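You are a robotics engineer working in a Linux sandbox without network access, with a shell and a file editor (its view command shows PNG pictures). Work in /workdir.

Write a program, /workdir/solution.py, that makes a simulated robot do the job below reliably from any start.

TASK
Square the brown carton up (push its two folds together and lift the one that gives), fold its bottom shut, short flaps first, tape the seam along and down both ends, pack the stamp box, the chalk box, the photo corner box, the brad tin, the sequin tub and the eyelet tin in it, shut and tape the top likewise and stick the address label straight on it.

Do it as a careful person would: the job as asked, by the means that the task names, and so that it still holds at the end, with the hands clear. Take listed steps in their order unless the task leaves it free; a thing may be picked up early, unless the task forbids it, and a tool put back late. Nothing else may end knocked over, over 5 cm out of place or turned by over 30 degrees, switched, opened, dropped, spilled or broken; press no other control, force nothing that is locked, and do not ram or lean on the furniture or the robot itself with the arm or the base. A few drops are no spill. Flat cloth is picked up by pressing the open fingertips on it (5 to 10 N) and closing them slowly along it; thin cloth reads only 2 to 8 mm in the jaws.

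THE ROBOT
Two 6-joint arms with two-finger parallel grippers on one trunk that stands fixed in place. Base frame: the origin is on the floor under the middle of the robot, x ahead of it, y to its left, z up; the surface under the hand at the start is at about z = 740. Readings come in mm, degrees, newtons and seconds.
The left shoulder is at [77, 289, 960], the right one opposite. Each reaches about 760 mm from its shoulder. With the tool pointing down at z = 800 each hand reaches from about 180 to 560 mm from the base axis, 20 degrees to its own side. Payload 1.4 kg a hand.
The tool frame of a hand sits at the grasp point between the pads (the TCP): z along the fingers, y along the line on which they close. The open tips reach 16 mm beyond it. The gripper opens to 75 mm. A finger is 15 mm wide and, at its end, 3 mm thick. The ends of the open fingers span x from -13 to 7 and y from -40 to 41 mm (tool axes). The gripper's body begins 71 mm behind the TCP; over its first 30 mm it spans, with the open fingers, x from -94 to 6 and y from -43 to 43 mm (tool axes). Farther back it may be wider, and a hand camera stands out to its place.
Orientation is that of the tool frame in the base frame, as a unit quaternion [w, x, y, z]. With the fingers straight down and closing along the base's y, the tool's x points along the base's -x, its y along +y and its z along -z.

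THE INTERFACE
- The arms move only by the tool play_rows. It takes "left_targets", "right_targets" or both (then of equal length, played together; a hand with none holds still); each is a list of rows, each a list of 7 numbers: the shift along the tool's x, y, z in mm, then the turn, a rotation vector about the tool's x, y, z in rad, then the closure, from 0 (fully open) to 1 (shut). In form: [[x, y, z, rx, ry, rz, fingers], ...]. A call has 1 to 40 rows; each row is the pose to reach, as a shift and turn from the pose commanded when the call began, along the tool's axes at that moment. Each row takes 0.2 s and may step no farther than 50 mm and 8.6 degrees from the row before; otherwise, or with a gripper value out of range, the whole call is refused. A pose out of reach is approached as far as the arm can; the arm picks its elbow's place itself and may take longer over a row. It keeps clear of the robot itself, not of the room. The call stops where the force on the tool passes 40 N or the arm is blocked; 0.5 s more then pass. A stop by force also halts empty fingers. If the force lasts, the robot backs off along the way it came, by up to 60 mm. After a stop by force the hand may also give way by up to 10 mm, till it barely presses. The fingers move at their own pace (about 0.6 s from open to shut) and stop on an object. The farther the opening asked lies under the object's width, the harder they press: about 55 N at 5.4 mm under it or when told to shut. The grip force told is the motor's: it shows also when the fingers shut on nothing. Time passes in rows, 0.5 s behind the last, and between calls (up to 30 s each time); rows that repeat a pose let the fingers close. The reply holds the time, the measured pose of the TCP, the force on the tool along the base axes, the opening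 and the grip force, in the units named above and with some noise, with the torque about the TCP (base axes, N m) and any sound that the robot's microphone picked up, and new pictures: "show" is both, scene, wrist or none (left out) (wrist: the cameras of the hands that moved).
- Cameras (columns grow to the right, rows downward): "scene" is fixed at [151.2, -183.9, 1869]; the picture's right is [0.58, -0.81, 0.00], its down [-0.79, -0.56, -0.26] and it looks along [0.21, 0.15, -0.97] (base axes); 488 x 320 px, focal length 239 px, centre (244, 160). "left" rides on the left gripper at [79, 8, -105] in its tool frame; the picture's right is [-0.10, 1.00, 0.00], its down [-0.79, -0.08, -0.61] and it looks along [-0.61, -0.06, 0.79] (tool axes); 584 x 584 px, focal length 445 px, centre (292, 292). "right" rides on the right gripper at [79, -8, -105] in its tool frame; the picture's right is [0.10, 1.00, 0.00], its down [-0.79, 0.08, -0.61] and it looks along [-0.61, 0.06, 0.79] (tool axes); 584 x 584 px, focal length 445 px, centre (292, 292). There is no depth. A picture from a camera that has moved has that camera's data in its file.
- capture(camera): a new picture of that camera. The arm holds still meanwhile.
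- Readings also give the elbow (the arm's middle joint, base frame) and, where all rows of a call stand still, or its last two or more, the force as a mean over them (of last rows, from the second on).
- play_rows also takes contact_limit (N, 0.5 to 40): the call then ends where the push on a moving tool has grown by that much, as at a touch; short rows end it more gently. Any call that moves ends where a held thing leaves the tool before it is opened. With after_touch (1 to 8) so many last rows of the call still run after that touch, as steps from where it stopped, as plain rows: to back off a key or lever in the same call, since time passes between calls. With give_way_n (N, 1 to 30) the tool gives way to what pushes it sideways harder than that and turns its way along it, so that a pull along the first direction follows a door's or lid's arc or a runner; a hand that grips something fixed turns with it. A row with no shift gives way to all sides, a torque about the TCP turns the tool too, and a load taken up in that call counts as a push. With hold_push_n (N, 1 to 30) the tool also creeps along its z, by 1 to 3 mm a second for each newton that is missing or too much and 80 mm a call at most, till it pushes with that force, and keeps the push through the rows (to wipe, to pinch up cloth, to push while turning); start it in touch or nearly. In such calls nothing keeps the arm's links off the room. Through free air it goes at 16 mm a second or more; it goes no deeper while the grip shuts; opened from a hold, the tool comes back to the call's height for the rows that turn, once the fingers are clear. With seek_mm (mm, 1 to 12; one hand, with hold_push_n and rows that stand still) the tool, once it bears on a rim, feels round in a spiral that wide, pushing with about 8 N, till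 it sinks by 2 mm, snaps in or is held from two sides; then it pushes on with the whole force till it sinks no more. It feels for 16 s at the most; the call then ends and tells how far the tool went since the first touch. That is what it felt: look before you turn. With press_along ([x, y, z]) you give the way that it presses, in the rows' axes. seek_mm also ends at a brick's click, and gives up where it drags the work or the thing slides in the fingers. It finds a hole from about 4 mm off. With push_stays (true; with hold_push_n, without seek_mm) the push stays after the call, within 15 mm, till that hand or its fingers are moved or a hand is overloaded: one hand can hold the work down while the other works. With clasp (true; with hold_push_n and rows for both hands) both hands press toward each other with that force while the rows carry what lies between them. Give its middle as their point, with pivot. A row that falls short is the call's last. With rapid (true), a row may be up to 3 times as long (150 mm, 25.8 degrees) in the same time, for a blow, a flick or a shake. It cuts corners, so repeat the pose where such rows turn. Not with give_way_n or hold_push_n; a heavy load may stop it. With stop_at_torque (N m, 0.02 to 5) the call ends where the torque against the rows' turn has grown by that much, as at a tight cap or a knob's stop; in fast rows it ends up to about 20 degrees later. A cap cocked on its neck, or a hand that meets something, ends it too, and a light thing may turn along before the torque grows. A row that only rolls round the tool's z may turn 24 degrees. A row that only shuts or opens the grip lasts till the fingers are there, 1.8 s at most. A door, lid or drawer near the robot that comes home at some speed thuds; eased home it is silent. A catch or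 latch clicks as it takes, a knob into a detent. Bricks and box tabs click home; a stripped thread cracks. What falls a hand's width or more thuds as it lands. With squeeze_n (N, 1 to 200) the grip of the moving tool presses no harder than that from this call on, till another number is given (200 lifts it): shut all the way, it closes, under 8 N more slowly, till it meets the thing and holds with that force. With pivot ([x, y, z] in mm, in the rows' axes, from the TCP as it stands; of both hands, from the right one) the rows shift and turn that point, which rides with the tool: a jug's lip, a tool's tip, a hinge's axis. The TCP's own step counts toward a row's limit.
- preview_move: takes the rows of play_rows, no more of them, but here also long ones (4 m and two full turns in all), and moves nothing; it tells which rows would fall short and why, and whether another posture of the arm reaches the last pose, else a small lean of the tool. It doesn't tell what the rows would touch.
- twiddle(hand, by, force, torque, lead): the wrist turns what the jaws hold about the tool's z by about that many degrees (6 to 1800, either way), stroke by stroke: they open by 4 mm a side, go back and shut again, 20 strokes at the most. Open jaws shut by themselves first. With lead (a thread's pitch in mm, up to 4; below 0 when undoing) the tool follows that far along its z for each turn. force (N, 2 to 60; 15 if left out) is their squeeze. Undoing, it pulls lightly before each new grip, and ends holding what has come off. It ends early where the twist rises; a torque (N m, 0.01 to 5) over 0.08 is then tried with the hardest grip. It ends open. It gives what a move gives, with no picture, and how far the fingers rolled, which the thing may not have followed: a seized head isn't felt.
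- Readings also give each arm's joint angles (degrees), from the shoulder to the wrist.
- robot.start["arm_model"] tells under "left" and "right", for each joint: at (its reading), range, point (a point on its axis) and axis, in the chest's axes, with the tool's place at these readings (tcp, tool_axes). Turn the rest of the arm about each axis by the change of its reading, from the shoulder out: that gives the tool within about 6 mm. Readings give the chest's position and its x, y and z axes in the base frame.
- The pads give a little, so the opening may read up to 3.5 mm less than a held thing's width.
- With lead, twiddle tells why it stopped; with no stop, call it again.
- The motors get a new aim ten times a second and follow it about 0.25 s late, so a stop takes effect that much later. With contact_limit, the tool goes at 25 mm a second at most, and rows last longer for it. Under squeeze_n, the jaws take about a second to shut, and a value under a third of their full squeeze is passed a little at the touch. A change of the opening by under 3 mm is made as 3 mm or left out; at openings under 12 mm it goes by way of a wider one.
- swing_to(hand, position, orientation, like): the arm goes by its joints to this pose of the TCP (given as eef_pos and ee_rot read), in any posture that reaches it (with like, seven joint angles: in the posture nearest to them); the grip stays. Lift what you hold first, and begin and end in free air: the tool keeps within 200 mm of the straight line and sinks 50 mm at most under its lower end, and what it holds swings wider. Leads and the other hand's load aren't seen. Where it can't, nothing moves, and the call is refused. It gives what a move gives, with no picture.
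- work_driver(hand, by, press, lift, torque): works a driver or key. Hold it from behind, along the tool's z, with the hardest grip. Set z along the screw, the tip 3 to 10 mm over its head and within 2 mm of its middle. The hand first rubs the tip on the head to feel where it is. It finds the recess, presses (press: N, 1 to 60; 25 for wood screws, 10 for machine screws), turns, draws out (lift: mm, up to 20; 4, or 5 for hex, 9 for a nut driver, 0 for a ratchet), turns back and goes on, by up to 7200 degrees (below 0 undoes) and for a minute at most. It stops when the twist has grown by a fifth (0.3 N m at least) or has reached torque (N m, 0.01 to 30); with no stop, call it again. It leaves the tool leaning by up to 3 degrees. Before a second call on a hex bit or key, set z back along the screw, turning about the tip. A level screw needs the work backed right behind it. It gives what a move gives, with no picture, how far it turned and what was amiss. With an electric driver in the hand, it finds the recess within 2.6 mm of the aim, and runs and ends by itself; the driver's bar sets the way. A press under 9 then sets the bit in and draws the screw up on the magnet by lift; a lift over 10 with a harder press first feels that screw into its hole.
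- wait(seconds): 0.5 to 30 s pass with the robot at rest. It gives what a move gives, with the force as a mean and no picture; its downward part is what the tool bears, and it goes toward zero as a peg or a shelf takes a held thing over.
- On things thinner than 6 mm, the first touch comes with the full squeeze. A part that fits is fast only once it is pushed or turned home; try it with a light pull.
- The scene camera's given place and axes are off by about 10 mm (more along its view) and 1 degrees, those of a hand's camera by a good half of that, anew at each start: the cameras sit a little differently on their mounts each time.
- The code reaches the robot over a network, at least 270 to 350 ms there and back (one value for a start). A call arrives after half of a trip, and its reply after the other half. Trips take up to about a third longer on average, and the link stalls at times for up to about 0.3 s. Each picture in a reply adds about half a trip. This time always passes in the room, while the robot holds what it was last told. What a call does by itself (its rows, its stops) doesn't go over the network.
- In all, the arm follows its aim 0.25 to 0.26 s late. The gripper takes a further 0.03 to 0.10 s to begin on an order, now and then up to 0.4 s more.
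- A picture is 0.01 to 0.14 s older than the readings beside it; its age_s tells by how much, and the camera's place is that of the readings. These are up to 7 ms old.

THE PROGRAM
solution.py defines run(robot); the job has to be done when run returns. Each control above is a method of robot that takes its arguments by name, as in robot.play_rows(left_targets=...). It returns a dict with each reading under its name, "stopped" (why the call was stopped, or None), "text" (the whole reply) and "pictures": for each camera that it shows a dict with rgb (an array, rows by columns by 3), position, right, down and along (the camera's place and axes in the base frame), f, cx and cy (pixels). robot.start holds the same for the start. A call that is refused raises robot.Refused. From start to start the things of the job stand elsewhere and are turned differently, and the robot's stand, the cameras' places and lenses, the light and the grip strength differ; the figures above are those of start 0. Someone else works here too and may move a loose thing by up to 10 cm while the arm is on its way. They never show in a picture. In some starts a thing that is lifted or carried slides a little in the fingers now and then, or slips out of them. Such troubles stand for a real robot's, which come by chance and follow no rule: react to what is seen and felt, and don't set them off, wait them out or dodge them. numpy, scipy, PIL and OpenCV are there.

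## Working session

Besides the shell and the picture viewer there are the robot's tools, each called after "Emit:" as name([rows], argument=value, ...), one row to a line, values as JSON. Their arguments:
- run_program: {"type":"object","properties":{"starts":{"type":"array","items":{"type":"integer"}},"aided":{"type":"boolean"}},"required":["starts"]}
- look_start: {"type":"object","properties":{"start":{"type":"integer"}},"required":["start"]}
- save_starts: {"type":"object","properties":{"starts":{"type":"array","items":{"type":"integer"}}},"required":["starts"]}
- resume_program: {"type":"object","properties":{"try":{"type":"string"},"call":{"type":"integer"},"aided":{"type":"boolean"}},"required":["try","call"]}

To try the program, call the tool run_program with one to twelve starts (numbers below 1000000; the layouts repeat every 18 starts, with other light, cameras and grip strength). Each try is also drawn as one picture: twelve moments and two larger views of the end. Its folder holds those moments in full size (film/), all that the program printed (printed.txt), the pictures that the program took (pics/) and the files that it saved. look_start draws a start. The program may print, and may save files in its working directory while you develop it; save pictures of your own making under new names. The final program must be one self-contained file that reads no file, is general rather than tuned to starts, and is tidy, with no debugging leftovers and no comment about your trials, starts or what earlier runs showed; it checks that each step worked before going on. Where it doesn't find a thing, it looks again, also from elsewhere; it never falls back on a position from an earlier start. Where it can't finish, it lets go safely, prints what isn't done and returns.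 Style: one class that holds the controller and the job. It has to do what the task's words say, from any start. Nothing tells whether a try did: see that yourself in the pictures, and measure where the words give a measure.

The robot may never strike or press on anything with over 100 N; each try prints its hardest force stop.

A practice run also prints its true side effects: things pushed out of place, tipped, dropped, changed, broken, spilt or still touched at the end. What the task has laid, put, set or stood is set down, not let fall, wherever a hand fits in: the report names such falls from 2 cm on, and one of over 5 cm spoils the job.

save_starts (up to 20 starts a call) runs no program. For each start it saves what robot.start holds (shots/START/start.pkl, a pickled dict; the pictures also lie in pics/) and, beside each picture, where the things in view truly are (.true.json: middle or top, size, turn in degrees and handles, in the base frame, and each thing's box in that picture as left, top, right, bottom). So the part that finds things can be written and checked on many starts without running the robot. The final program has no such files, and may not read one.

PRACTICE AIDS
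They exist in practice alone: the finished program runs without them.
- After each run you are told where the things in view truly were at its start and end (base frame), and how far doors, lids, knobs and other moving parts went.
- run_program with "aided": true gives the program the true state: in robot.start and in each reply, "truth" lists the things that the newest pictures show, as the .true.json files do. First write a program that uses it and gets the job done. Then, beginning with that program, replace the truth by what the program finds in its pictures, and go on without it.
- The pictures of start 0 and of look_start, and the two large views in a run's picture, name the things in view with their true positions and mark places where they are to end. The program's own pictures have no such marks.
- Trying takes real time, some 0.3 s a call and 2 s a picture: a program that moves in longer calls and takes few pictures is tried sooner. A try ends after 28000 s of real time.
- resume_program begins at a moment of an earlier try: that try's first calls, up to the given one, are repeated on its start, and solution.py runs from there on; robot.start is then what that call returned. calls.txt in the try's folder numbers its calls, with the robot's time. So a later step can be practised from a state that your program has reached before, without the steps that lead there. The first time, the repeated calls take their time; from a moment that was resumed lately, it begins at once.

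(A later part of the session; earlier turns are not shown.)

```bash
cd /workdir/dev; cat p0_head.py p0b_space.py p1_motion.py
```

```text
"""Erects, packs, tapes and labels a carton with two soft arms."""
from collections import namedtuple

import cv2
import numpy as np
from scipy import ndimage
from scipy.optimize import least_squares
from scipy.spatial.distance import cdist
from scipy.spatial.transform import Rotation

HANDS = ("left", "right")
X, Y, Z = np.eye(3)
TABLE = 740.0


def unit(v):
    v = np.asarray(v, float)
    return v / np.linalg.norm(v)


def turn(axis, degrees):
    return Rotation.from_rotvec(unit(axis) * np.radians(degrees)).as_matrix()


def rotvec(R):
    return Rotation.from_matrix(R).as_rotvec()


def angle_between(Ra, Rb):
    return np.degrees(np.linalg.norm(rotvec(Ra @ Rb.T)))


def frame(z, x=None, y=None):
    """Axes with the given z and an x or y as near as can be to the one given."""
    z = unit(z)
    if x is not None:
        x = unit(np.asarray(x, float) - z * np.dot(x, z))
        return np.column_stack([x, np.cross(z, x), z])
    y = unit(np.asarray(y, float) - z * np.dot(y, z))
    return np.column_stack([np.cross(y, z), y, z])


def down(yaw=0.0, tilt=0.0, side=0.0):
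    """Fingers down, then swung left by side, forward by tilt and turned by yaw."""
    return turn(Z, yaw) @ turn(-Y, tilt) @ turn(X, side) @ np.diag([-1.0, 1.0, -1.0])


def wrap(degrees, period=360.0):
    return (degrees + period / 2) % period - period / 2


# The arm: base yaw, three pitch joints, wrist yaw and roll (mm, rad).
BASE = {"left": np.array([60.0, 300.0, 960.0]), "right": np.array([60.0, -300.0, 960.0])}
SHOULDER_OUT, UPPER_ARM, FOREARM, WRIST_LINK = 20.0, 264.0, np.array([245.0, 60.0]), 74.0
TCP_FROM_WRIST = np.array([44.0, 0.0, 166.3])
JOINT_RANGE = np.radians([[-148, 148], [-88, 118], [-88, 85], [-88, 88], [-88, 88], [-118, 118]])
TOOL_AT_ZERO = np.array([[0.0, 0.0, 1.0], [0.0, 1.0, 0.0], [-1.0, 0.0, 0.0]])


def spin(axis, rad):
    c, s = np.cos(rad), np.sin(rad)
    i, j = (axis + 1) % 3, (axis + 2) % 3
    R = np.eye(3)
    R[i, i] = R[j, j] = c
    R[j, i], R[i, j] = s, -s
    return R


def forward(hand, q):
    """TCP position, tool axes, and each joint's point and axis."""
    R1 = spin(2, q[0])
    R2 = R1 @ spin(1, q[1])
    R3 = R2 @ spin(1, q[2])
    R4 = R3 @ spin(1, q[3])
    R5 = R4 @ spin(2, q[4])
    R = R5 @ spin(0, q[5]) @ TOOL_AT_ZERO
    shoulder = BASE[hand] + R1[:, 0] * SHOULDER_OUT
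    elbow = shoulder + R2[:, 2] * UPPER_ARM
    bend = elbow + R3[:, 0] * FOREARM[0] + R3[:, 2] * FOREARM[1]
    wrist = bend + R4[:, 0] * WRIST_LINK
    points = np.array([BASE[hand], shoulder, elbow, bend, wrist, wrist])
    axes = np.array([Z, R1[:, 1], R1[:, 1], R1[:, 1], R4[:, 2], R5[:, 0]])
    return wrist + R @ TCP_FROM_WRIST, R, points, axes


def jacobian(hand, q):
    p, _, points, axes = forward(hand, q)
    return np.vstack([np.cross(axes, p - points).T, axes.T])


def inverse(hand, p, R):
    """Joint angles for a pose, and the room to the nearest limit in degrees (below 0: out of reach)."""
    w = np.asarray(p, float) - R @ TCP_FROM_WRIST - BASE[hand]
    heading = np.arctan2(w[1], w[0])
    local = spin(2, -heading) @ R @ TOOL_AT_ZERO.T
    yaw = np.arcsin(np.clip(local[1, 0], -1, 1))
    pitch = np.arctan2(-local[2, 0], local[0, 0])
    if pitch < -np.pi / 2:
        pitch += 2 * np.pi
    roll = np.arctan2(-local[1, 2], local[1, 1])
    out = np.hypot(w[0], w[1]) - SHOULDER_OUT - WRIST_LINK * np.cos(pitch)
    up = w[2] + WRIST_LINK * np.sin(pitch)
    fore, span = np.linalg.norm(FOREARM), np.hypot(out, up)
    cosine = (span ** 2 - UPPER_ARM ** 2 - fore ** 2) / (2 * UPPER_ARM * fore)
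    bend = np.arccos(np.clip(cosine, -1, 1))
    shoulder = np.arctan2(out, up) - np.arctan2(fore * np.sin(bend), UPPER_ARM + fore * np.cos(bend))
    elbow = bend - np.arctan2(*FOREARM)
    q = np.array([heading, shoulder, elbow, pitch - shoulder - elbow, yaw, roll])
    room = np.degrees(min((q - JOINT_RANGE[:, 0]).min(), (JOINT_RANGE[:, 1] - q).min()))
    return q, min(room, (UPPER_ARM + fore - 4 - span) / 2)



# A solid that the arms keep clear of: its middle, its axes and half of its size along them.
Block = namedtuple("Block", "centre axes half")
ROBOT_BLOCKS = [Block(np.array([0.0, 0, 860]), np.eye(3), np.array([155.0, 420, 32])),
                Block(np.array([0.0, 0, 1300]), np.eye(3), np.array([45.0, 45, 500]))]


def hand_balls(grip):
    """The gripper as balls (x, y, z, radius) in the tool frame."""
    gap, body = 37.5 * (1 - grip), 27 + 22 * (1 - grip)
    balls = [(x, side * (gap + out), z, r) for side in (-1, 1) for x, out, z, r in
             [(-1, 1, 10, 6), (-6, 2, -3, 10), (-5, 4, -22, 10), (-27, 4, -24, 11),
              (-7, 8, -42, 13), (-32, 8, -42, 13), (-56, 9, -49, 13)]]
    balls += [(x, y, -72, 18) for x in (-10, -45, -80) for y in (-body, -body / 3, body / 3, body)]
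    balls += [(-44, 0, z, 31) for z in (-105, -135, -166)] + [(x, 0, -121, 9) for x in (5, 25, 45, 65)]
    return np.array(balls + [(86, 8, -118, 15), (86, -8, -118, 15)], float)


def arm_balls(hand, q, tool_balls):
    """Balls in the base frame that stand for an arm and what its tool carries."""
    p, R, points, axes = forward(hand, q)
    _, shoulder, elbow, bend, wrist, _ = points
    knee = elbow + FOREARM[1] * spin(2, q[0]) @ spin(1, q[1] + q[2])[:, 2]
    centres = [wrist + 35 * axes[4], wrist + 70 * axes[4], (wrist + bend) / 2]
    centres += [knee + part * (bend - knee) for part in np.linspace(0, 1, 7)]
    centres += [shoulder + part * (elbow - shoulder) for part in (0.4, 0.6, 0.8, 1.0)]
    return np.vstack([np.c_[p + tool_balls[:, :3] @ R.T, tool_balls[:, 3]], np.c_[centres, np.full(14, 35.0)]])


def gap_to_blocks(balls, blocks):
    """The least distance between the balls and the blocks; below 0 where they overlap."""
    least = np.inf
    for block in blocks:
        out = np.abs((balls[:, :3] - block.centre) @ block.axes) - block.half
        distance = np.linalg.norm(np.maximum(out, 0), axis=1) + np.minimum(out.max(axis=1), 0)
        least = min(least, (distance - balls[:, 3]).min())
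    return least


def gap_between(a, b):
    return (cdist(a[:, :3], b[:, :3]) - a[:, 3:] - b[:, 3]).min()


def find_way(start, goal, gap, random, margin=22.0):
    """Joint angles that lead from start to goal with room to spare, by two trees that grow together."""
    reach = np.array([450.0, 450, 350, 250, 200, 110])
    ends = [(q, gap(q) - 2) for q in (start, goal)]

    def span(a, b):
        return np.linalg.norm((a - b) * reach, axis=-1)

    def advance(a, b):
        """The farthest free place on the straight way from a to b."""
        count = int(span(a, b) / 14) + 1
        for i in range(1, count + 1):
            q = a + (b - a) * i / count
            if gap(q) < min([margin] + [room + 0.2 * span(q, end) for end, room in ends]):
                return a + (b - a) * (i - 1) / count
        return b

    if advance(start, goal) is goal:
        return [start, goal]
    trees = [[[start]], [[goal]]]
    for attempt in range(1500):
        spread = random.uniform(0.05, 0.7)
        target = start + (goal - start) * random.choice([0, random.random(), 1]) + random.normal(0, spread, 6)
        target = np.clip(target, JOINT_RANGE[:, 0] + 0.08, JOINT_RANGE[:, 1] - 0.08)
        target[2] = max(target[2], -1.0)
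        branches = []
        for tree in trees[::1 if attempt % 2 else -1]:
            branch = tree[np.argmin(span(np.array([b[-1] for b in tree]), target))]
            wanted, target = target, advance(branch[-1], target)
            branches.append(branch + [target])
            if span(branch[-1], target) > 1:
                tree.append(branches[-1])
        if target is wanted:
            first, second = branches[::1 if attempt % 2 else -1]
            way = first + second[-2::-1]
            for _ in range(60):
                i = random.integers(len(way) - 2)
                k = random.integers(i + 1, len(way) - 1)
                a, b = (way[n] + random.random() * (way[n + 1] - way[n]) for n in (i, k))
                if advance(a, b) is b:
                    way = way[:i + 1] + [a, b] + way[k + 1:]
            short = [start]
            while len(way) > 1:
                way = way[next((k for k in range(len(way) - 1, 1, -1) if advance(way[0], way[k]) is way[k]), 1):]
                short.append(way[0])
            return short
    return None

# A joint comes to rest this far behind its command, and yields to a load like a spring (N mm per rad).
FRICTION_LAG = np.radians([0.35, 1.35, 1.1, 1.05, 1.0, 0.9])
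BACKLASH = np.radians([0.15, 0.08, 0.03, 0.1, 0.15, 0.1])
STIFFNESS = np.array([80.0, 80.0, 80.0, 10.0, 10.0, 10.0]) * 1000
LONGEST_LEAD = 62.0
FINGERTIP = np.array([0.0, 0.0, 16.0])
NO_PUSH = np.zeros(3)

# What a hand is told: the TCP's place and axes, the closure, and the force that it is to exert.
Aim = namedtuple("Aim", "p R grip push", defaults=(None,) * 4)


class Trouble(Exception):
    """A step of the job has failed."""


class Job:
    """The controller of both arms and the steps of the job."""

    def __init__(self, robot):
        self.robot = robot
        self.reading = dict(robot.start)
        self.offset = {h: np.zeros(6) for h in HANDS}
        self.lag = {h: np.zeros(6) for h in HANDS}
        self.load = {h: (0.0, np.zeros(3)) for h in HANDS}
        self.contact = {h: FINGERTIP for h in HANDS}
        self.aim = {h: Aim(grip=0.0, push=NO_PUSH) for h in HANDS}
        self.carried = {h: np.zeros((0, 4)) for h in HANDS}
        self.blocks = {"table": Block(np.array([500.0, 0, TABLE - 100]), np.eye(3), np.array([900.0, 1500, 100]))}
        self.random = np.random.default_rng(0)
        self.command = {}
        for hand in HANDS:
            self.resync(hand)

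    # ---------------------------------------------------------------- readings

    def joints(self, hand):
        w, x, y, z = self.reading[hand + "_ee_rot"]
        q = inverse(hand, self.reading[hand + "_eef_pos"], Rotation.from_quat([x, y, z, w]).as_matrix())[0]
        told = np.array(self.reading[hand + "_joint angles"])[[0, 1, 3, 4, 5, 6]] - [0, 0, 90, 0, 90, 0]
        told = np.radians(told * ([-1, 1, 1, 1, 1, -1] if hand == "left" else [1, 1, 1, 1, -1, 1]))
        return q if np.abs(q - told).max() < 0.004 else told

    def slack(self, hand):
        return -BACKLASH * self.lag[hand] / (FRICTION_LAG + BACKLASH)

    def pose(self, hand):
        """Where the tool truly is, as far as the calibration tells."""
        return forward(hand, self.joints(hand) + self.offset[hand] + self.slack(hand))[:2]

    def force(self, hand):
        return np.array(self.reading.get(hand + "_mean force", self.reading[hand + "_wrist_force"]))

    def width(self, hand):
        return self.reading[hand + "_width"]

    def note(self, reply):
        self.reading = {k: v for k, v in self.reading.items() if "mean force" not in k}
        self.reading.update(reply)
        return reply

    # ------------------------------------------------------------------ motion

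    def deflection(self, hand, q, push):
        """How far the joints yield to the held load and to a push at the contact point."""
        p, R, points, axes = forward(hand, q)
        weight, centre = self.load[hand]
        sag, give = (np.sum(np.cross(p + R @ point - points, force) * axes, axis=1) / STIFFNESS
                     for point, force in ((centre, weight * Z), (self.contact[hand], push)))
        lead = np.linalg.norm(give @ np.cross(axes, p - points))
        return sag + give * min(1.0, (LONGEST_LEAD + 3.3 * np.linalg.norm(push)) / max(lead, 1.0))

    def resync(self, hand):
        """Takes the place where the hand has come to rest as its aim, so that the next move starts from there."""
        p, R = self.pose(hand)
        q = inverse(hand, p, R)[0]
        self.aim[hand] = self.aim[hand]._replace(p=p, R=R)
        self.command[hand] = q - self.offset[hand] + self.lag[hand] + self.deflection(hand, q, self.aim[hand].push)

    def play(self, paths, **options):
        """Plays aims, one a row, leading each joint by its friction and its load. True if it ran through."""
        limit = FRICTION_LAG + BACKLASH
        rows = {}
        for hand, path in paths.items():
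            lag, before = self.lag[hand], inverse(hand, *self.aim[hand][:2])[0]
            rows[hand] = [(self.command[hand], lag, self.aim[hand])]
            for aim in path:
                q, room = inverse(hand, aim.p, aim.R)
                if room < -1 or gap_to_blocks(arm_balls(hand, q, hand_balls(aim.grip)), ROBOT_BLOCKS) < 2:
                    raise Trouble(f"the {hand} hand cannot reach {np.round(aim.p)}")
                lag = np.clip(lag + 3 * (q - before), -limit, limit)
                command = q - self.offset[hand] + lag + self.deflection(hand, q, aim.push)
                rows[hand].append((np.clip(command, JOINT_RANGE[:, 0] + 0.01, JOINT_RANGE[:, 1] - 0.01), lag, aim))
                before = q
        rows = self.split_long_rows(rows)
        show = options.pop("show", None)
        count = len(next(iter(rows.values())))
        for first in range(1, count, 40):
            call = dict(options, show=show) if show and first + 40 >= count else dict(options)
            for hand in rows:
                p0, R0 = forward(hand, self.command[hand])[:2]
                call[hand + "_targets"] = []
                for command, _, aim in rows[hand][first:first + 40]:
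                    p, R = forward(hand, command)[:2]
                    call[hand + "_targets"].append(np.r_[R0.T @ (p - p0), rotvec(R0.T @ R), aim.grip].tolist())
            reply = self.note(self.robot.play_rows(**call))
            stopped = reply["stopped"] or "out of reach" in reply["text"]
            for hand in rows:
                played = rows[hand][first - 1:first + 40]
                self.command[hand], self.lag[hand], self.aim[hand] = played[-1]
                if stopped:
                    self.recover_command(hand, played)
            if stopped:
                if "now the measured one" in reply["text"]:
                    for hand in HANDS:
                        self.adopt(hand, self.joints(hand))
                return False
        return True

    def recover_command(self, hand, played):
        """After a stop the command lies on the rows' line, as far along as the tool got."""
        here = forward(hand, self.joints(hand))[:2]
        best = np.inf
        for a, b in zip(played, played[1:]):
            for part in np.linspace(0, 1, 25):
                command = a[0] + part * (b[0] - a[0])
                p, R = forward(hand, command)[:2]
                miss = np.hypot(np.linalg.norm(p - here[0]), angle_between(R, here[1]))
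                if miss < best:
                    best, found, self.aim[hand] = miss, command, b[2]
        self.adopt(hand, found)

    def adopt(self, hand, command):
        self.command[hand] = command
        self.aim[hand] = Aim(*self.pose(hand), self.aim[hand].grip, NO_PUSH)
        lag = command - inverse(hand, *self.aim[hand][:2])[0] + self.offset[hand]
        self.lag[hand] = np.clip(lag, -FRICTION_LAG, FRICTION_LAG)

    @staticmethod
    def split_long_rows(rows):
        split = {hand: [own[0]] for hand, own in rows.items()}
        for i in range(1, len(next(iter(rows.values())))):
            parts = 1
            for hand, own in rows.items():
                (pa, Ra), (pb, Rb) = forward(hand, own[i - 1][0])[:2], forward(hand, own[i][0])[:2]
                parts = max(parts, int(max(np.linalg.norm(pb - pa) / 47, angle_between(Ra, Rb) / 8.1)) + 1)
            for hand, own in rows.items():
                for k in range(1, parts + 1):
                    split[hand].append((own[i - 1][0] + (own[i][0] - own[i - 1][0]) * k / parts, *own[i][1:]))
        return split

    def move(self, speed=150.0, rest=1, arcs=False, **options):
        """Moves through waypoints (the fields of Aim; None keeps a value), given per hand and played together.

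        The way between two waypoints is straight, or with arcs straight in the joints' angles.
        """
        ways = {hand: options.pop(hand) for hand in HANDS if hand in options}
        now = {hand: self.aim[hand] for hand in ways}
        paths = {hand: [] for hand in ways}
        for i in range(max(len(way) for way in ways.values())):
            goal, steps = {}, 1
            for hand, way in ways.items():
                point = Aim(*way[min(i, len(way) - 1)])
                a = now[hand]
                b = goal[hand] = Aim(*(old if new is None else new for old, new in zip(a, point)))
                length = max(np.linalg.norm(b.p - a.p), 5 * angle_between(b.R, a.R) * min(1.0, speed / 100))
                steps = max(steps, int(np.ceil(max(length / (0.2 * speed), np.linalg.norm(b.push - a.push) / 3))))
            for hand in ways:
                a, b = now[hand], goal[hand]
                qa, qb, twist = inverse(hand, a.p, a.R)[0], inverse(hand, b.p, b.R)[0], rotvec(b.R @ a.R.T)
                for part in np.arange(1, steps + 1) / steps:
                    if arcs and part < 1:
                        pose = forward(hand, qa + part * (qb - qa))[:2]
                    else:
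                        pose = a.p + part * (b.p - a.p), Rotation.from_rotvec(part * twist).as_matrix() @ a.R
                    paths[hand].append(Aim(*pose, b.grip, a.push + part * (b.push - a.push)))
            now = goal
        return self.play({hand: path + path[-1:] * rest for hand, path in paths.items()}, **options)

    def go(self, hand, p=None, R=None, grip=None, push=None, **options):
        return self.move(**{hand: [Aim(p, R, grip, push)]}, **options)

    # -------------------------------------------------------------- free space

    def gauge(self, hand, grip=None, ignore=()):
        """A function of a hand's joint angles that tells how clear it is of all things and of the other arm."""
        other = HANDS[hand == "left"]
        theirs = arm_balls(other, inverse(other, *self.aim[other][:2])[0],
                           np.vstack([hand_balls(self.aim[other].grip), self.carried[other]]))
        own = np.vstack([hand_balls(self.aim[hand].grip if grip is None else grip), self.carried[hand]])
        blocks = [block for name, block in self.blocks.items() if name not in ignore] + ROBOT_BLOCKS

        def gap(q):
            balls = arm_balls(hand, q, own)
            return min(gap_to_blocks(balls, blocks), gap_between(balls, theirs))
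        return gap

    def clearance(self, hand, p, R, grip=None, ignore=()):
        """The room around a pose in mm; below 0 where it touches something or is out of reach."""
        q, room = inverse(hand, p, R)
        return min(self.gauge(hand, grip, ignore)(q), 4 * room)

    def travel(self, hand, p, R, grip=None, speed=200.0, **options):
        """Takes a hand through free air to a pose, round whatever is in the way."""
        grip = self.aim[hand].grip if grip is None else grip
        start, (goal, room) = inverse(hand, *self.aim[hand][:2])[0], inverse(hand, p, R)
        if room < 0:
            raise Trouble(f"the {hand} hand cannot reach {np.round(p)}")
        way = find_way(start, goal, self.gauge(hand, min(grip, self.aim[hand].grip)), self.random)
        if way is None:
            raise Trouble(f"the {hand} hand finds no way to {np.round(p)}")
        aims = [Aim(*forward(hand, q)[:2], grip, NO_PUSH) for q in way[1:]]
        return self.move(**{hand: aims}, speed=speed, arcs=True, **options)
```

```bash
cd /workdir/dev; cat x0.py devlog.py lib.py e30.py
```

```text
def boxpose(j):
    "centre and u axis from truth"
    T=truth(j);c=T['carton'];f=A(*c['centre'])
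    if 'back wall' in T:
        b=A(*T['back wall']['centre']);ctr=(f+b)/2
    elif 'left wall' in T and 'right wall' in T:ctr=(A(*T['left wall']['centre'])+A(*T['right wall']['centre']))/2
    else:ctr=None
    return ctr,c['yaw'],c['tilt']
def clasp_axes(hand,phi,gam=25):
    s=1 if hand=='left' else -1
    z=A(np.sin(np.radians(gam)),-s*np.cos(np.radians(gam)),0)
    return turn(Y,phi)@frame(z,y=s*Z)
def cone(s,gam,phi): return turn(Y,phi-90)@turn(X,-s*(90-gam))@down()
def flip(j,c0,yaw0,c1,yaw1,size0,size1,off,sense=1,F=7,half=116):
    "size = (half extent along x, half height) before; off = contact offset (x,z)"
    phi0=26 if sense>0 else 108
    def aims(a,c,yaw,out,F):
        Rz=turn(Z,yaw);o={}
        for h,s in(('left',1),('right',-1)):
            R=Rz@cone(s,54,phi0+sense*a*82/90)
            p=c+Rz@(turn(Y,sense*a)@A(off[0],0,off[1])+A(0,s*(half+out),0))
            o[h]=(tip(p,R),R,1,-s*F*Rz[:,1])
        return o
    def way(*L,**k):j.move(**{h:[a[h] for a in L] for h in HANDS},**k)
    for h in HANDS:j.contact[h]=FINGERTIP
    j.blocks['box']=Block(c0,turn(Z,yaw0),A(size1,114,size0))
    for h,a in aims(0,c0,yaw0,25,0).items():j.travel(h,*a[:3])
    way(aims(0,c0,yaw0,6,0),speed=100)
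    way(aims(0,c0,yaw0,-1,F),speed=40,show='scene');say(j,'clasped')
    L=[]
    for a in(0,15,30,45,60,75,90):
        r=np.radians(a);c=c0+(c1-c0)*a/90;c[2]=741+size0*np.cos(r)+size1*np.sin(r)+(25 if a<80 else 12)
        L.append(aims(a,c,yaw0+(yaw1-yaw0)*a/90,-1,F))
    way(*L[:4],speed=100,show='scene');say(j,'half');way(*L[4:],speed=100,show='scene');say(j,'turned')
    way(aims(90,c1+6*Z,yaw1,-1,F),speed=40,show='scene');say(j,'down')
    way(aims(90,c1+6*Z,yaw1,0,F/3),aims(90,c1+6*Z,yaw1,6,0),speed=20)
    way(aims(90,c1+5*Z,yaw1,20,0),speed=100,show='scene');say(j,'free')
    j.blocks['box']=Block(c1,turn(Z,yaw1),A(size0,114,size1))
def world10(j):
    j.blocks['feeder']=Block(A(571,-358,777),np.eye(3),A(85,62,40))
    j.blocks['items']=Block(A(450,-330,760),np.eye(3),A(200,150,20))
    j.blocks['gun']=Block(A(350,545,770),np.eye(3),A(65,155,30))
    j.blocks['tin']=Block(A(592,478,755),np.eye(3),A(25,25,15))
    j.blocks['leaflet']=Block(A(730,120,850),turn(Y,25),A(40,160,140))
def lean(side,tilt=0): return turn(X,side)@down(0,tilt)
def short_aims(c,yaw,al,rho=58,off=0,lam=None):
    "c: centre of the rim at the short flaps' hinges"
    Rz=turn(Z,yaw);o={};a=np.radians(al)
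    for h,s in(('left',1),('right',-1)):
        l=np.radians(np.interp(al,[0,90,150],[50,35,22]) if lam is None else lam)
        R=Rz@frame(A(0.1,-s*np.sin(l),-np.cos(l)),x=s*Y)
        p=c+Rz@(A(0,s*110,0)+rho*A(0,-s*np.sin(a),np.cos(a))+(7+off)*A(0,s*np.cos(a),np.sin(a)))
        o[h]=(tip(p,R),R,1,NO_PUSH)
    return o
def way(j,*L,**k):return j.move(**{h:[a[h] for a in L] for h in HANDS},**k)
def flaps(j,end='bottom'):
    T=truth(j);return {n[0]:T[f'{n} {end} flap']['now'] for n in('left','right','front','back') if f'{n} {end} flap' in T}
def long_aims(c,yaw,al,rho=60,off=0,far='right',lam=45,dy=8,F=0):
    "c: centre of the rim at the long flaps' hinges"
    Rz=turn(Z,yaw);o={};a=np.radians(al);l=np.radians(lam)
    for h,s in(('left',1),('right',-1)):
        k=1 if h==far else -1
        R=Rz@frame(A(0.1 if k>0 else 0.35,-s*np.sin(l),-np.cos(l)),x=s*Y)
        p=c+Rz@(A(k*80,s*dy,0)+rho*A(-k*np.sin(a),0,np.cos(a))+(8+off)*A(k*np.cos(a),0,np.sin(a)))
        o[h]=(tip(p,R),R,1,-F*Z)
    return o
def park(j):
    R=down(0)
    j.go('left',A(345,305,850),R,0.2,arcs=True)
    j.go('left',A(345,305,762),speed=80);j.go('left',grip=1,rest=4)
    j.load['left']=(4.5,A(-100,15,-5))
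    j.move(left=[(A(345,305,790),),(A(330,450,790),down(90))],speed=120)
    j.load['left']=(0,A(-100,15,-5))
    j.go('left',A(330,450,762),speed=60,rest=1);j.go('left',grip=0.1,rest=3);j.go('left',A(330,450,860))
ROLLER=A(235,-32.5,0)
def gun_axes(beta,psi):
    s=turn(Z,beta)@X;c,sn=np.cos(np.radians(psi)),np.sin(np.radians(psi))
    gx=c*s+sn*Z;gy=sn*s-c*Z
    return np.column_stack([gx,gy,np.cross(gx,gy)])
def gun_aim(j,roller,beta,psi,push=NO_PUSH):
    Rg=gun_axes(beta,psi);gp,gR=j.grasp
    return (roller+Rg@(gp-ROLLER),Rg@gR,1,push)
def roller_at(j,hand='left'):
    p,R=j.pose(hand);gp,gR=j.grasp
    return p+R@gR.T@(ROLLER-gp)
GUN_BALLS=np.array([(x,0,0,20) for x in(-45,-15,15,45)]+[(130+30*np.cos(a),25.5+30*np.sin(a),z,27) for a in np.arange(8)*np.pi/4 for z in(-8,8)]+[(x,y,z,r) for x,y,r in((235,-32.5,14),(222,-15,11),(205,-12,18)) for z in(-17,0,17)],float)
def take_gun(j,h,yaw,hand='left'):
    Rg=turn(Z,yaw);gp=A(25,0,-9);R=Rg@down(180);p=h+Rg@gp
    j.travel(hand,p+70*Z,R,0.25);j.go(hand,p,speed=80);j.go(hand,grip=1,rest=5)
    p,R=j.pose(hand);gp=Rg.T@(p-h);gp[1]=0;gR=down(180);j.grasp=(gp,gR)
    j.load[hand]=(4.5,gR.T@(A(90,12,0)-gp));j.contact[hand]=gR.T@(ROLLER-gp)
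    j.blocks.pop('gun',None)
    j.go(hand,j.aim[hand].p+70*Z,speed=100)
    j.carried[hand]=np.c_[(GUN_BALLS[:,:3]-gp)@gR,GUN_BALLS[:,3]]
def look_pose(hand,target,dist,az,el):
    a=turn(Z,az)@A(np.cos(np.radians(el)),0,-np.sin(np.radians(el)))
    R=down(az,90-el-37.6+10);return target-dist*a-R@A(79,0,-105),R
def gsay(j,tag):
    g=truth(j).get('red tape gun');a=j.aim['left'];gp,gR=j.grasp
    r=roller_at(j);print(f"[{j.robot.n} {tag}] roller{r.round()} e{r-(a.p+a.R@gR.T@(ROLLER-gp))} F{j.force('left').round()} w{j.width('left'):.0f}",(g['centre'],g['yaw'],g['tilt'],g['foot_top_z']) if g else '',[ (t['name'],t['centre']) for t in j.reading.get('truth',[]) if 'tape' in t['name'] and 'gun' not in t['name']])
def hold(j,s):
    while s>0:j.note(j.robot.wait(seconds=min(30,s)));s-=30
def swivel(j,c0,b0,c1,b1,phi=33,F=7,half=115,height=132):
    def aims(c,b,out,F):
        Rz=turn(Z,b-90);o={}
        for h,s in(('left',1),('right',-1)):
            R=Rz@cone(s,54,phi if s>0 else 70);o[h]=(tip(c+Rz@A(0,s*(half+out),0),R),R,1,-s*F*Rz[:,1])
        return o
    for h in HANDS:j.contact[h]=FINGERTIP
    for h,a in aims(c0,b0,25,0).items():j.travel(h,*a[:3])
    way(j,aims(c0,b0,6,0),speed=100);way(j,aims(c0,b0,-1,F),speed=40)
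    way(j,*[aims(c0+(c1-c0)*t+14*Z,b0+(b1-b0)*t,-1,F) for t in np.linspace(0,1,7)],speed=80,show='scene');say(j,'swivelled')
    way(j,aims(c1+4*Z,b1,-1,F),speed=40)
    way(j,aims(c1+4*Z,b1,0,F/3),aims(c1+4*Z,b1,6,0),speed=20)
    way(j,aims(c1+4*Z,b1,22,0),speed=100,show='scene');say(j,'free')
    j.blocks['box']=Block(A(c1[0],c1[1],741+height),turn(Z,b1),A(114,86,height))
def long_aims(c,b,al,rho=60,off=0,F=0,tilt=25,dn=0):
    "c: centre of the rim at the long flaps' hinges"
    Rz=turn(Z,b);o={};a=np.radians(al)
    for h,s in(('left',1),('right',-1)):
        R=down(b,tilt if s>0 else 40,-s*np.interp(al,[0,90],[40,30]))
        p=c+Rz@(A(0,s*82,0)+rho*A(0,-s*np.sin(a),np.cos(a))+(4+off)*A(0,s*np.cos(a),np.sin(a)))
        o[h]=(tip(p,R),R,1,F*Rz@A(0,-s*np.cos(a),-np.sin(a))-dn*Z)
    return o
def boxat(j):
    T=truth(j);t=T['carton'];f=A(*t['centre']);y=t['yaw']
    return f+82*turn(Z,y+90)@X,y+180
def taping(j,c,b):
    s=turn(Z,b)@X;n=turn(Z,b)@Y
    def G(ds,dz,psi,Fs=0,Fz=0):return gun_aim(j,c+ds*s+dz*Z,b,psi,Fs*s+Fz*Z)
    def rep(tag):
        T=truth(j);a=j.aim['left'];gp,gR=j.grasp;r=roller_at(j);e=r-(a.p+a.R@gR.T@(ROLLER-gp));F=j.force('left')
        print(f"[{j.robot.n} {tag}] s{(r-c)@s:.0f} n{(r-c)@n:.0f} z{r[2]-c[2]:.0f} e {e@s:.0f} {e[2]:.0f} F {F@s:.0f} {F[2]:.0f} RFz {j.force('right')[2]:.0f} gap {j.clearance('left',*a[:2],ignore=['box']):.0f}",*flaps(j).values(),*((T['carton']['centre'],T['carton']['yaw'],T['carton']['tilt']) if 'carton' in T else ''),[k for k in T if 'tape' in k and 'gun' not in k])
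    return s,n,G,rep
def pinch_aim(c,b,grip,back=0,tilt=50,side=-1):
    R=down(b,tilt);return (c+turn(Z,b)@A(-90,side*82,50)-back*R[:,2],R,grip,NO_PUSH)
def drag(j,c0,b0,c1,b1,hand='right',side=-1):
    j.travel(hand,*pinch_aim(c0,b0,.2,60,side=side)[:3])
    j.move(**{hand:[pinch_aim(c0,b0,.2,side=side)]},speed=80);j.go(hand,grip=1,rest=4,show='scene');say(j,'pinched',(hand,))
    j.move(**{hand:[pinch_aim(c0+(c1-c0)*t,b0+(b1-b0)*t,1,side=side) for t in np.linspace(0,1,9)[1:]]},speed=70,rest=2,show='scene');say(j,'dragged',(hand,))
    j.go(hand,grip=.4,rest=3);j.move(**{hand:[pinch_aim(c1,b1,.4,60,side=side)]},speed=100,show='scene');say(j,'free',(hand,))
def fold_long(j,c,b):
    S=lambda a,**k:long_aims(c,b,a,rho=68,**k)
    for h in HANDS:j.contact[h]=FINGERTIP
    for h,a in S(0,off=25).items():j.travel(h,*a[:3])
    way(j,S(0,off=0),S(5,F=4,dn=1),speed=30)
    way(j,*[S(a,F=F,dn=2.5) for a,F in((12,7),(20,7),(30,6.3),(45,5),(60,4.5),(75,4.5),(90,4.5))],speed=40,rest=2,show='scene');say(j,'long')
    hold(j,10)
    way(j,S(70,F=3),S(45),S(30),speed=60,show='scene');say(j,'rest')
    n=turn(Z,b)@Y
    j.move(**{h:[(j.aim[h].p+k*30*n+70*Z,)] for h,k in(('left',1),('right',-1))},speed=100)
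def crease_aim(c,b,side,al,s,tilt,grip,back=0,dn=0,rho=55):
    Rz=turn(Z,b);Q=turn(X,side*al);R=Rz@Q@down(0,tilt)
    return (c+Rz@(A(s,side*82,0)+Q@A(0,0,rho))-back*R[:,2],R,grip,-dn*Z)
def crease(j,hand,c,b,side,s,tilt,top,rho=55):
    C=lambda al,g,**k:crease_aim(c,b,side,al,s,tilt,g,rho=rho,**k)
    j.contact[hand]=A(0,0,0)
    j.travel(hand,*C(0,.3,back=60)[:3])
    j.move(**{hand:[C(0,.3)]},speed=80);j.go(hand,grip=1,rest=4)
    j.move(**{hand:[C(0,1,dn=5)]},speed=60)
    for a in np.arange(15,top+1,15):
        j.move(**{hand:[C(a-7,1,dn=5),C(a,1,dn=5)]},speed=60,rest=2,show='scene');say(j,f'crease{a}',(hand,));print('    M',j.reading[hand+'_moment'])
    j.move(**{hand:[C(top*.7,1,dn=3),C(top*.4,1)]},speed=60)
    j.go(hand,grip=.5,rest=3);j.move(**{hand:[C(top*.4,.5,back=60)]},speed=100,show='scene');say(j,'free',(hand,))
def fold_long(j,c,b,first=10):
    S=lambda a,**k:long_aims(c,b,a,rho=66,**k)
    for h in HANDS:j.contact[h]=FINGERTIP
    for h,a in S(first,off=25).items():j.travel(h,*a[:3])
    way(j,S(first,off=0),S(25,F=2),S(40,F=4),speed=40,show='scene');say(j,'40')
    way(j,*[S(a,F=F) for a,F in((50,4.5),(60,4.5),(75,4.5),(90,4.5))],speed=40,rest=2,show='scene');say(j,'long')
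    hold(j,10)
    way(j,S(70,F=3),S(45),S(30),speed=60,show='scene');say(j,'rest')
    n=turn(Z,b)@Y
    j.move(**{h:[(j.aim[h].p+k*30*n+70*Z,)] for h,k in(('left',1),('right',-1))},speed=100)
def regrasp_truth(j):
    g=truth(j)['red tape gun'];p,R=j.pose('left');gp,gR=j.grasp;Rg=R@gR.T
    gp=Rg.T@(p-A(*g['centre']))+A(93.5,18,0);print('grasp',j.grasp[0],gp);j.grasp=(gp,gR)
    j.load['left']=(4.5,gR.T@(A(90,12,0)-gp));j.contact['left']=gR.T@(ROLLER-gp)
    j.carried['left']=np.c_[(GUN_BALLS[:,:3]-gp)@gR,GUN_BALLS[:,3]]
def put_gun(j,h,yaw,hand='left'):
    Rg=turn(Z,yaw);gp,gR=j.grasp;R=Rg@gR;p=h+Rg@A(gp[0],gp[1],-11)
    j.travel(hand,p+50*Z,R);j.go(hand,p+3*Z,speed=60)
    j.load[hand]=(0,A(0,0,0));j.go(hand,p,speed=60);j.go(hand,grip=.2,rest=3);j.go(hand,p+70*Z,speed=100)
    j.carried[hand]=np.zeros((0,4));j.contact[hand]=FINGERTIP
    j.blocks['gun']=Block(h+Rg@A(93,18,0),Rg,A(155,65,30))
def flip2(j,c0,yaw0,c1,yaw1,size0,size1,off,half,sense=1,F=7):
    "size0/size1: half height before/after; off = contact offset (x,z) from the middle"
    def aim(h,phi0,a,c,yaw,out,F):
        s=1 if h=='left' else -1;Rz=turn(Z,yaw);R=Rz@cone(s,54,phi0+sense*a*82/90)
        p=c+Rz@(turn(Y,sense*a)@A(off[0],0,off[1])+A(0,s*(half+out),0))
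        return (tip(p,R),R,1,-s*F*Rz[:,1])
    P=[]
    for a in(0,15,30,45,60,75,90):
        r=np.radians(a);t=min(1,a/60);c=c0+(c1-c0)*t;c[2]=741+size0*np.cos(r)+size1*np.sin(r)+(25 if a<80 else 12)
        P.append((a,c,yaw0+(yaw1-yaw0)*t))
    ends=[(0,c0,yaw0,25),(0,c0,yaw0,0),(90,c1,yaw1,20)]+[p+(0,) for p in P]
    def room(h,phi):
        o=[]
        for e in ends:
            a=aim(h,phi,*e,0);q,r=inverse(h,*a[:2]);o+=[2*r,gap_to_blocks(arm_balls(h,q,hand_balls(1)),ROBOT_BLOCKS+[j.blocks['table']])]
        return min(o)
    phi={h:max(range(10,126,3),key=lambda p:room(h,p)) for h in HANDS};print(phi,[round(room(h,phi[h])) for h in HANDS])
    aims=lambda *a:{h:aim(h,phi[h],*a) for h in HANDS}
    for h in HANDS:j.contact[h]=FINGERTIP
    j.blocks['box']=Block(c0,turn(Z,yaw0),A(size1,half-2,size0))
    for h,a in aims(0,c0,yaw0,25,0).items():j.travel(h,*a[:3])
    way(j,aims(0,c0,yaw0,6,0),speed=100)
    way(j,aims(0,c0,yaw0,-1,F),speed=40,show='scene');say(j,'clasped')
    L=[aims(*p,-1,F) for p in P]
    way(j,*L[:4],speed=100,show='scene');say(j,'half');way(j,*L[4:],speed=100,show='scene');say(j,'turned')
    way(j,aims(90,c1+6*Z,yaw1,-1,F),speed=40,show='scene');say(j,'down')
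    way(j,aims(90,c1+6*Z,yaw1,0,F/3),aims(90,c1+6*Z,yaw1,6,0),speed=20)
    way(j,aims(90,c1+5*Z,yaw1,20,0),speed=100,show='scene');say(j,'free')
    j.blocks['box']=Block(c1,turn(Z,yaw1),A(size0,half-2,size1))

import pickle, time, traceback
np.set_printoptions(precision=1,suppress=True,linewidth=170)
A=lambda *a:np.array(a,float)
class Logged:
    "dev only: records calls"
    def __init__(s,robot):
        s.r=robot;s.start=robot.start;s.Refused=robot.Refused;s.log=[('start',{},robot.start)];s.n=0;s.states={}
    def __getattr__(s,name):
        f=getattr(s.r,name)
        def call(**kw):
            s.snap()
            r=f(**kw);s.n+=1;s.log.append((name,kw,r))
            ex=[l for l in r['text'].split('\n') if not (l.startswith('stops so far') or l.startswith(('time','left_','right_','chest','left joints','right joints','pictures')))]
            if ex and name!='capture':print('  TEXT',s.n,' | '.join(ex)[:200])
            return r
        return call
    def snap(s):
        d={k:v for k,v in s.j.__dict__.items() if k not in('robot','reading','extra')}
        d['aim']={h:tuple(a) for h,a in d['aim'].items()};d['blocks']={h:tuple(a) for h,a in d['blocks'].items()}
        s.states[s.key()]=pickle.dumps(d)
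    def key(s):
        r=s.j.reading;return (round(r['time'],1),)+tuple(np.round(r['left_eef_pos']))+tuple(np.round(r['right_eef_pos']))
    def save(s,extra=None):
        s.snap();pickle.dump(s.states,open('states.pkl','wb'))
        pickle.dump(dict(log=s.log,extra=extra),open('log.pkl','wb'))
def truth(j): return {t['name'].replace('brown carton ','').replace('brown ',''):t for t in j.reading.get('truth',[])}
def say(j,tag='',hands=HANDS,tr=True):
    o=f"[{j.robot.n} {tag}] t={j.reading['time']:.0f}"
    for h in hands:
        p,R=j.pose(h);cp,cR=j.aim[h][:2]
        o+=f" | {h[0]} p{p.round()} e{p-cp} er{angle_between(R,cR):.1f} F{j.force(h).round()} w{j.width(h):.0f}"
    T=truth(j)
    if tr and T:
        ab=lambda n:''.join(w[0] for w in n.replace('bottom','B').replace('top','T').replace('wall','W').replace(' flap','').split())
        o+='\n      '+' '.join(f"{ab(n)}:{t['now']:.0f}" for n,t in sorted(T.items()) if 'now' in t)
        if 'carton' in T:t=T['carton'];o+=f" carton{t['centre']} y{t['yaw']} t{t['tilt']}"
    print(o)
def run(robot):
    robot=Logged(robot);j=Job(robot)
    robot.j=j;j.resumed=False
    if robot.start['time']>0:
        import glob
        k=np.array(robot.key());best=(9,None)
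        for f in sorted(glob.glob('/workdir/runs/*/states.pkl'))[::-1]:
            for kk,v in pickle.load(open(f,'rb')).items():
                d=np.abs(np.array(kk)-k).max()
                if d<best[0]:best=(d,v,f)
            if best[0]<0.3:break
        if best[1] is None:print('NO STATE')
        else:
            j.__dict__.update(pickle.loads(best[1]));j.aim={h:Aim(*a) for h,a in j.aim.items()};j.blocks={h:Block(*a) for h,a in j.blocks.items()};print('state',best[0],best[2]);j.resumed=True
    try: experiment(j)
    except Exception: print('\n'.join(l for l in traceback.format_exc().split('\n') if not l.startswith('    '))[-600:])
    robot.save(getattr(j,'extra',None))
def cal10(j):
    j.offset={'left':np.radians([0.4,0.66,-0.85,0.89,-0.43,-0.42]),'right':np.radians([0.47,-0.54,1.,-0.93,-1.44,1.53])}
    for h in HANDS:j.resync(h)
def walls(j):
    T=truth(j);o=[]
    for n in('left wall','right wall','back wall'):
        if n in T:o.append(f"{n[0]}{T[n]['now']} z{T[n]['centre'][2]}")
    return ' '.join(o)
def tip(p,R): return p-R@FINGERTIP
def TH(j):
    T=truth(j)
    return [T[n]['now'] for n in('left wall','right wall') if n in T][0] if 'back wall' not in T else 180-T['back wall']['now']
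import pickle,glob
src=''.join(open('/workdir/dev/'+f).read() for f in('p0_head.py','p0b_space.py','p1_motion.py','devlog.py','x0.py'))
exec(src)
class FakeRobot:
    def __init__(s,start):s.start=start
def state(run,idx=-1):
    d=glob.glob(f'/workdir/runs/{run}*')[0]
    log=pickle.load(open(d+'/log.pkl','rb'))['log'];S=pickle.load(open(d+'/states.pkl','rb'))
    r=dict(log[0][2])
    for l in (log[:idx+1] if idx>=0 else log):r.update(l[2])
    j=Job(FakeRobot(r));k=(round(r['time'],1),)+tuple(np.round(r['left_eef_pos']))+tuple(np.round(r['right_eef_pos']))
    j.__dict__.update(pickle.loads(S[k]));j.aim={h:Aim(*a) for h,a in j.aim.items()};j.blocks={h:Block(*a) for h,a in j.blocks.items()}
    return j
SURVEY=[(9,21,1,69,19,-86),(32,15,13,35,-7,-94),(32,-68,41,64,-18,-93),(-4,3,45,51,62,22),(53,22,-8,66,12,108),(72,30,-2,77,-47,-5)]
def experiment(j):
    j.blocks['low']=Block(A(500,0,800),np.eye(3),A(400,900,60))
    j.blocks['far']=Block(A(750,0,900),np.eye(3),A(200,900,150))
    j.extra=[]
    def look(h,p,R):
        j.travel(h,p,R,0,rest=3,show='wrist');j.extra.append((h,j.robot.n,j.slack(h)))
    def side(h,i):
        k=1 if h=='left' else -1
        return (A(230,k*350,1000),down(0,-15)) if i else (A(380,k*330,980),down(0,0))
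    first,second=sorted(HANDS,key=lambda h:-abs(j.aim[h].p[1]))
    j.travel(first,*side(first,1),0)
    for h in(second,first):
        for q in SURVEY:look(h,*forward(h,np.radians(q)*([-1,1,1,1,-1,-1] if h=='left' else 1))[:2])
        look(h,*side(h,0));look(h,*side(h,1))
    j.robot.capture(camera='scene')
```

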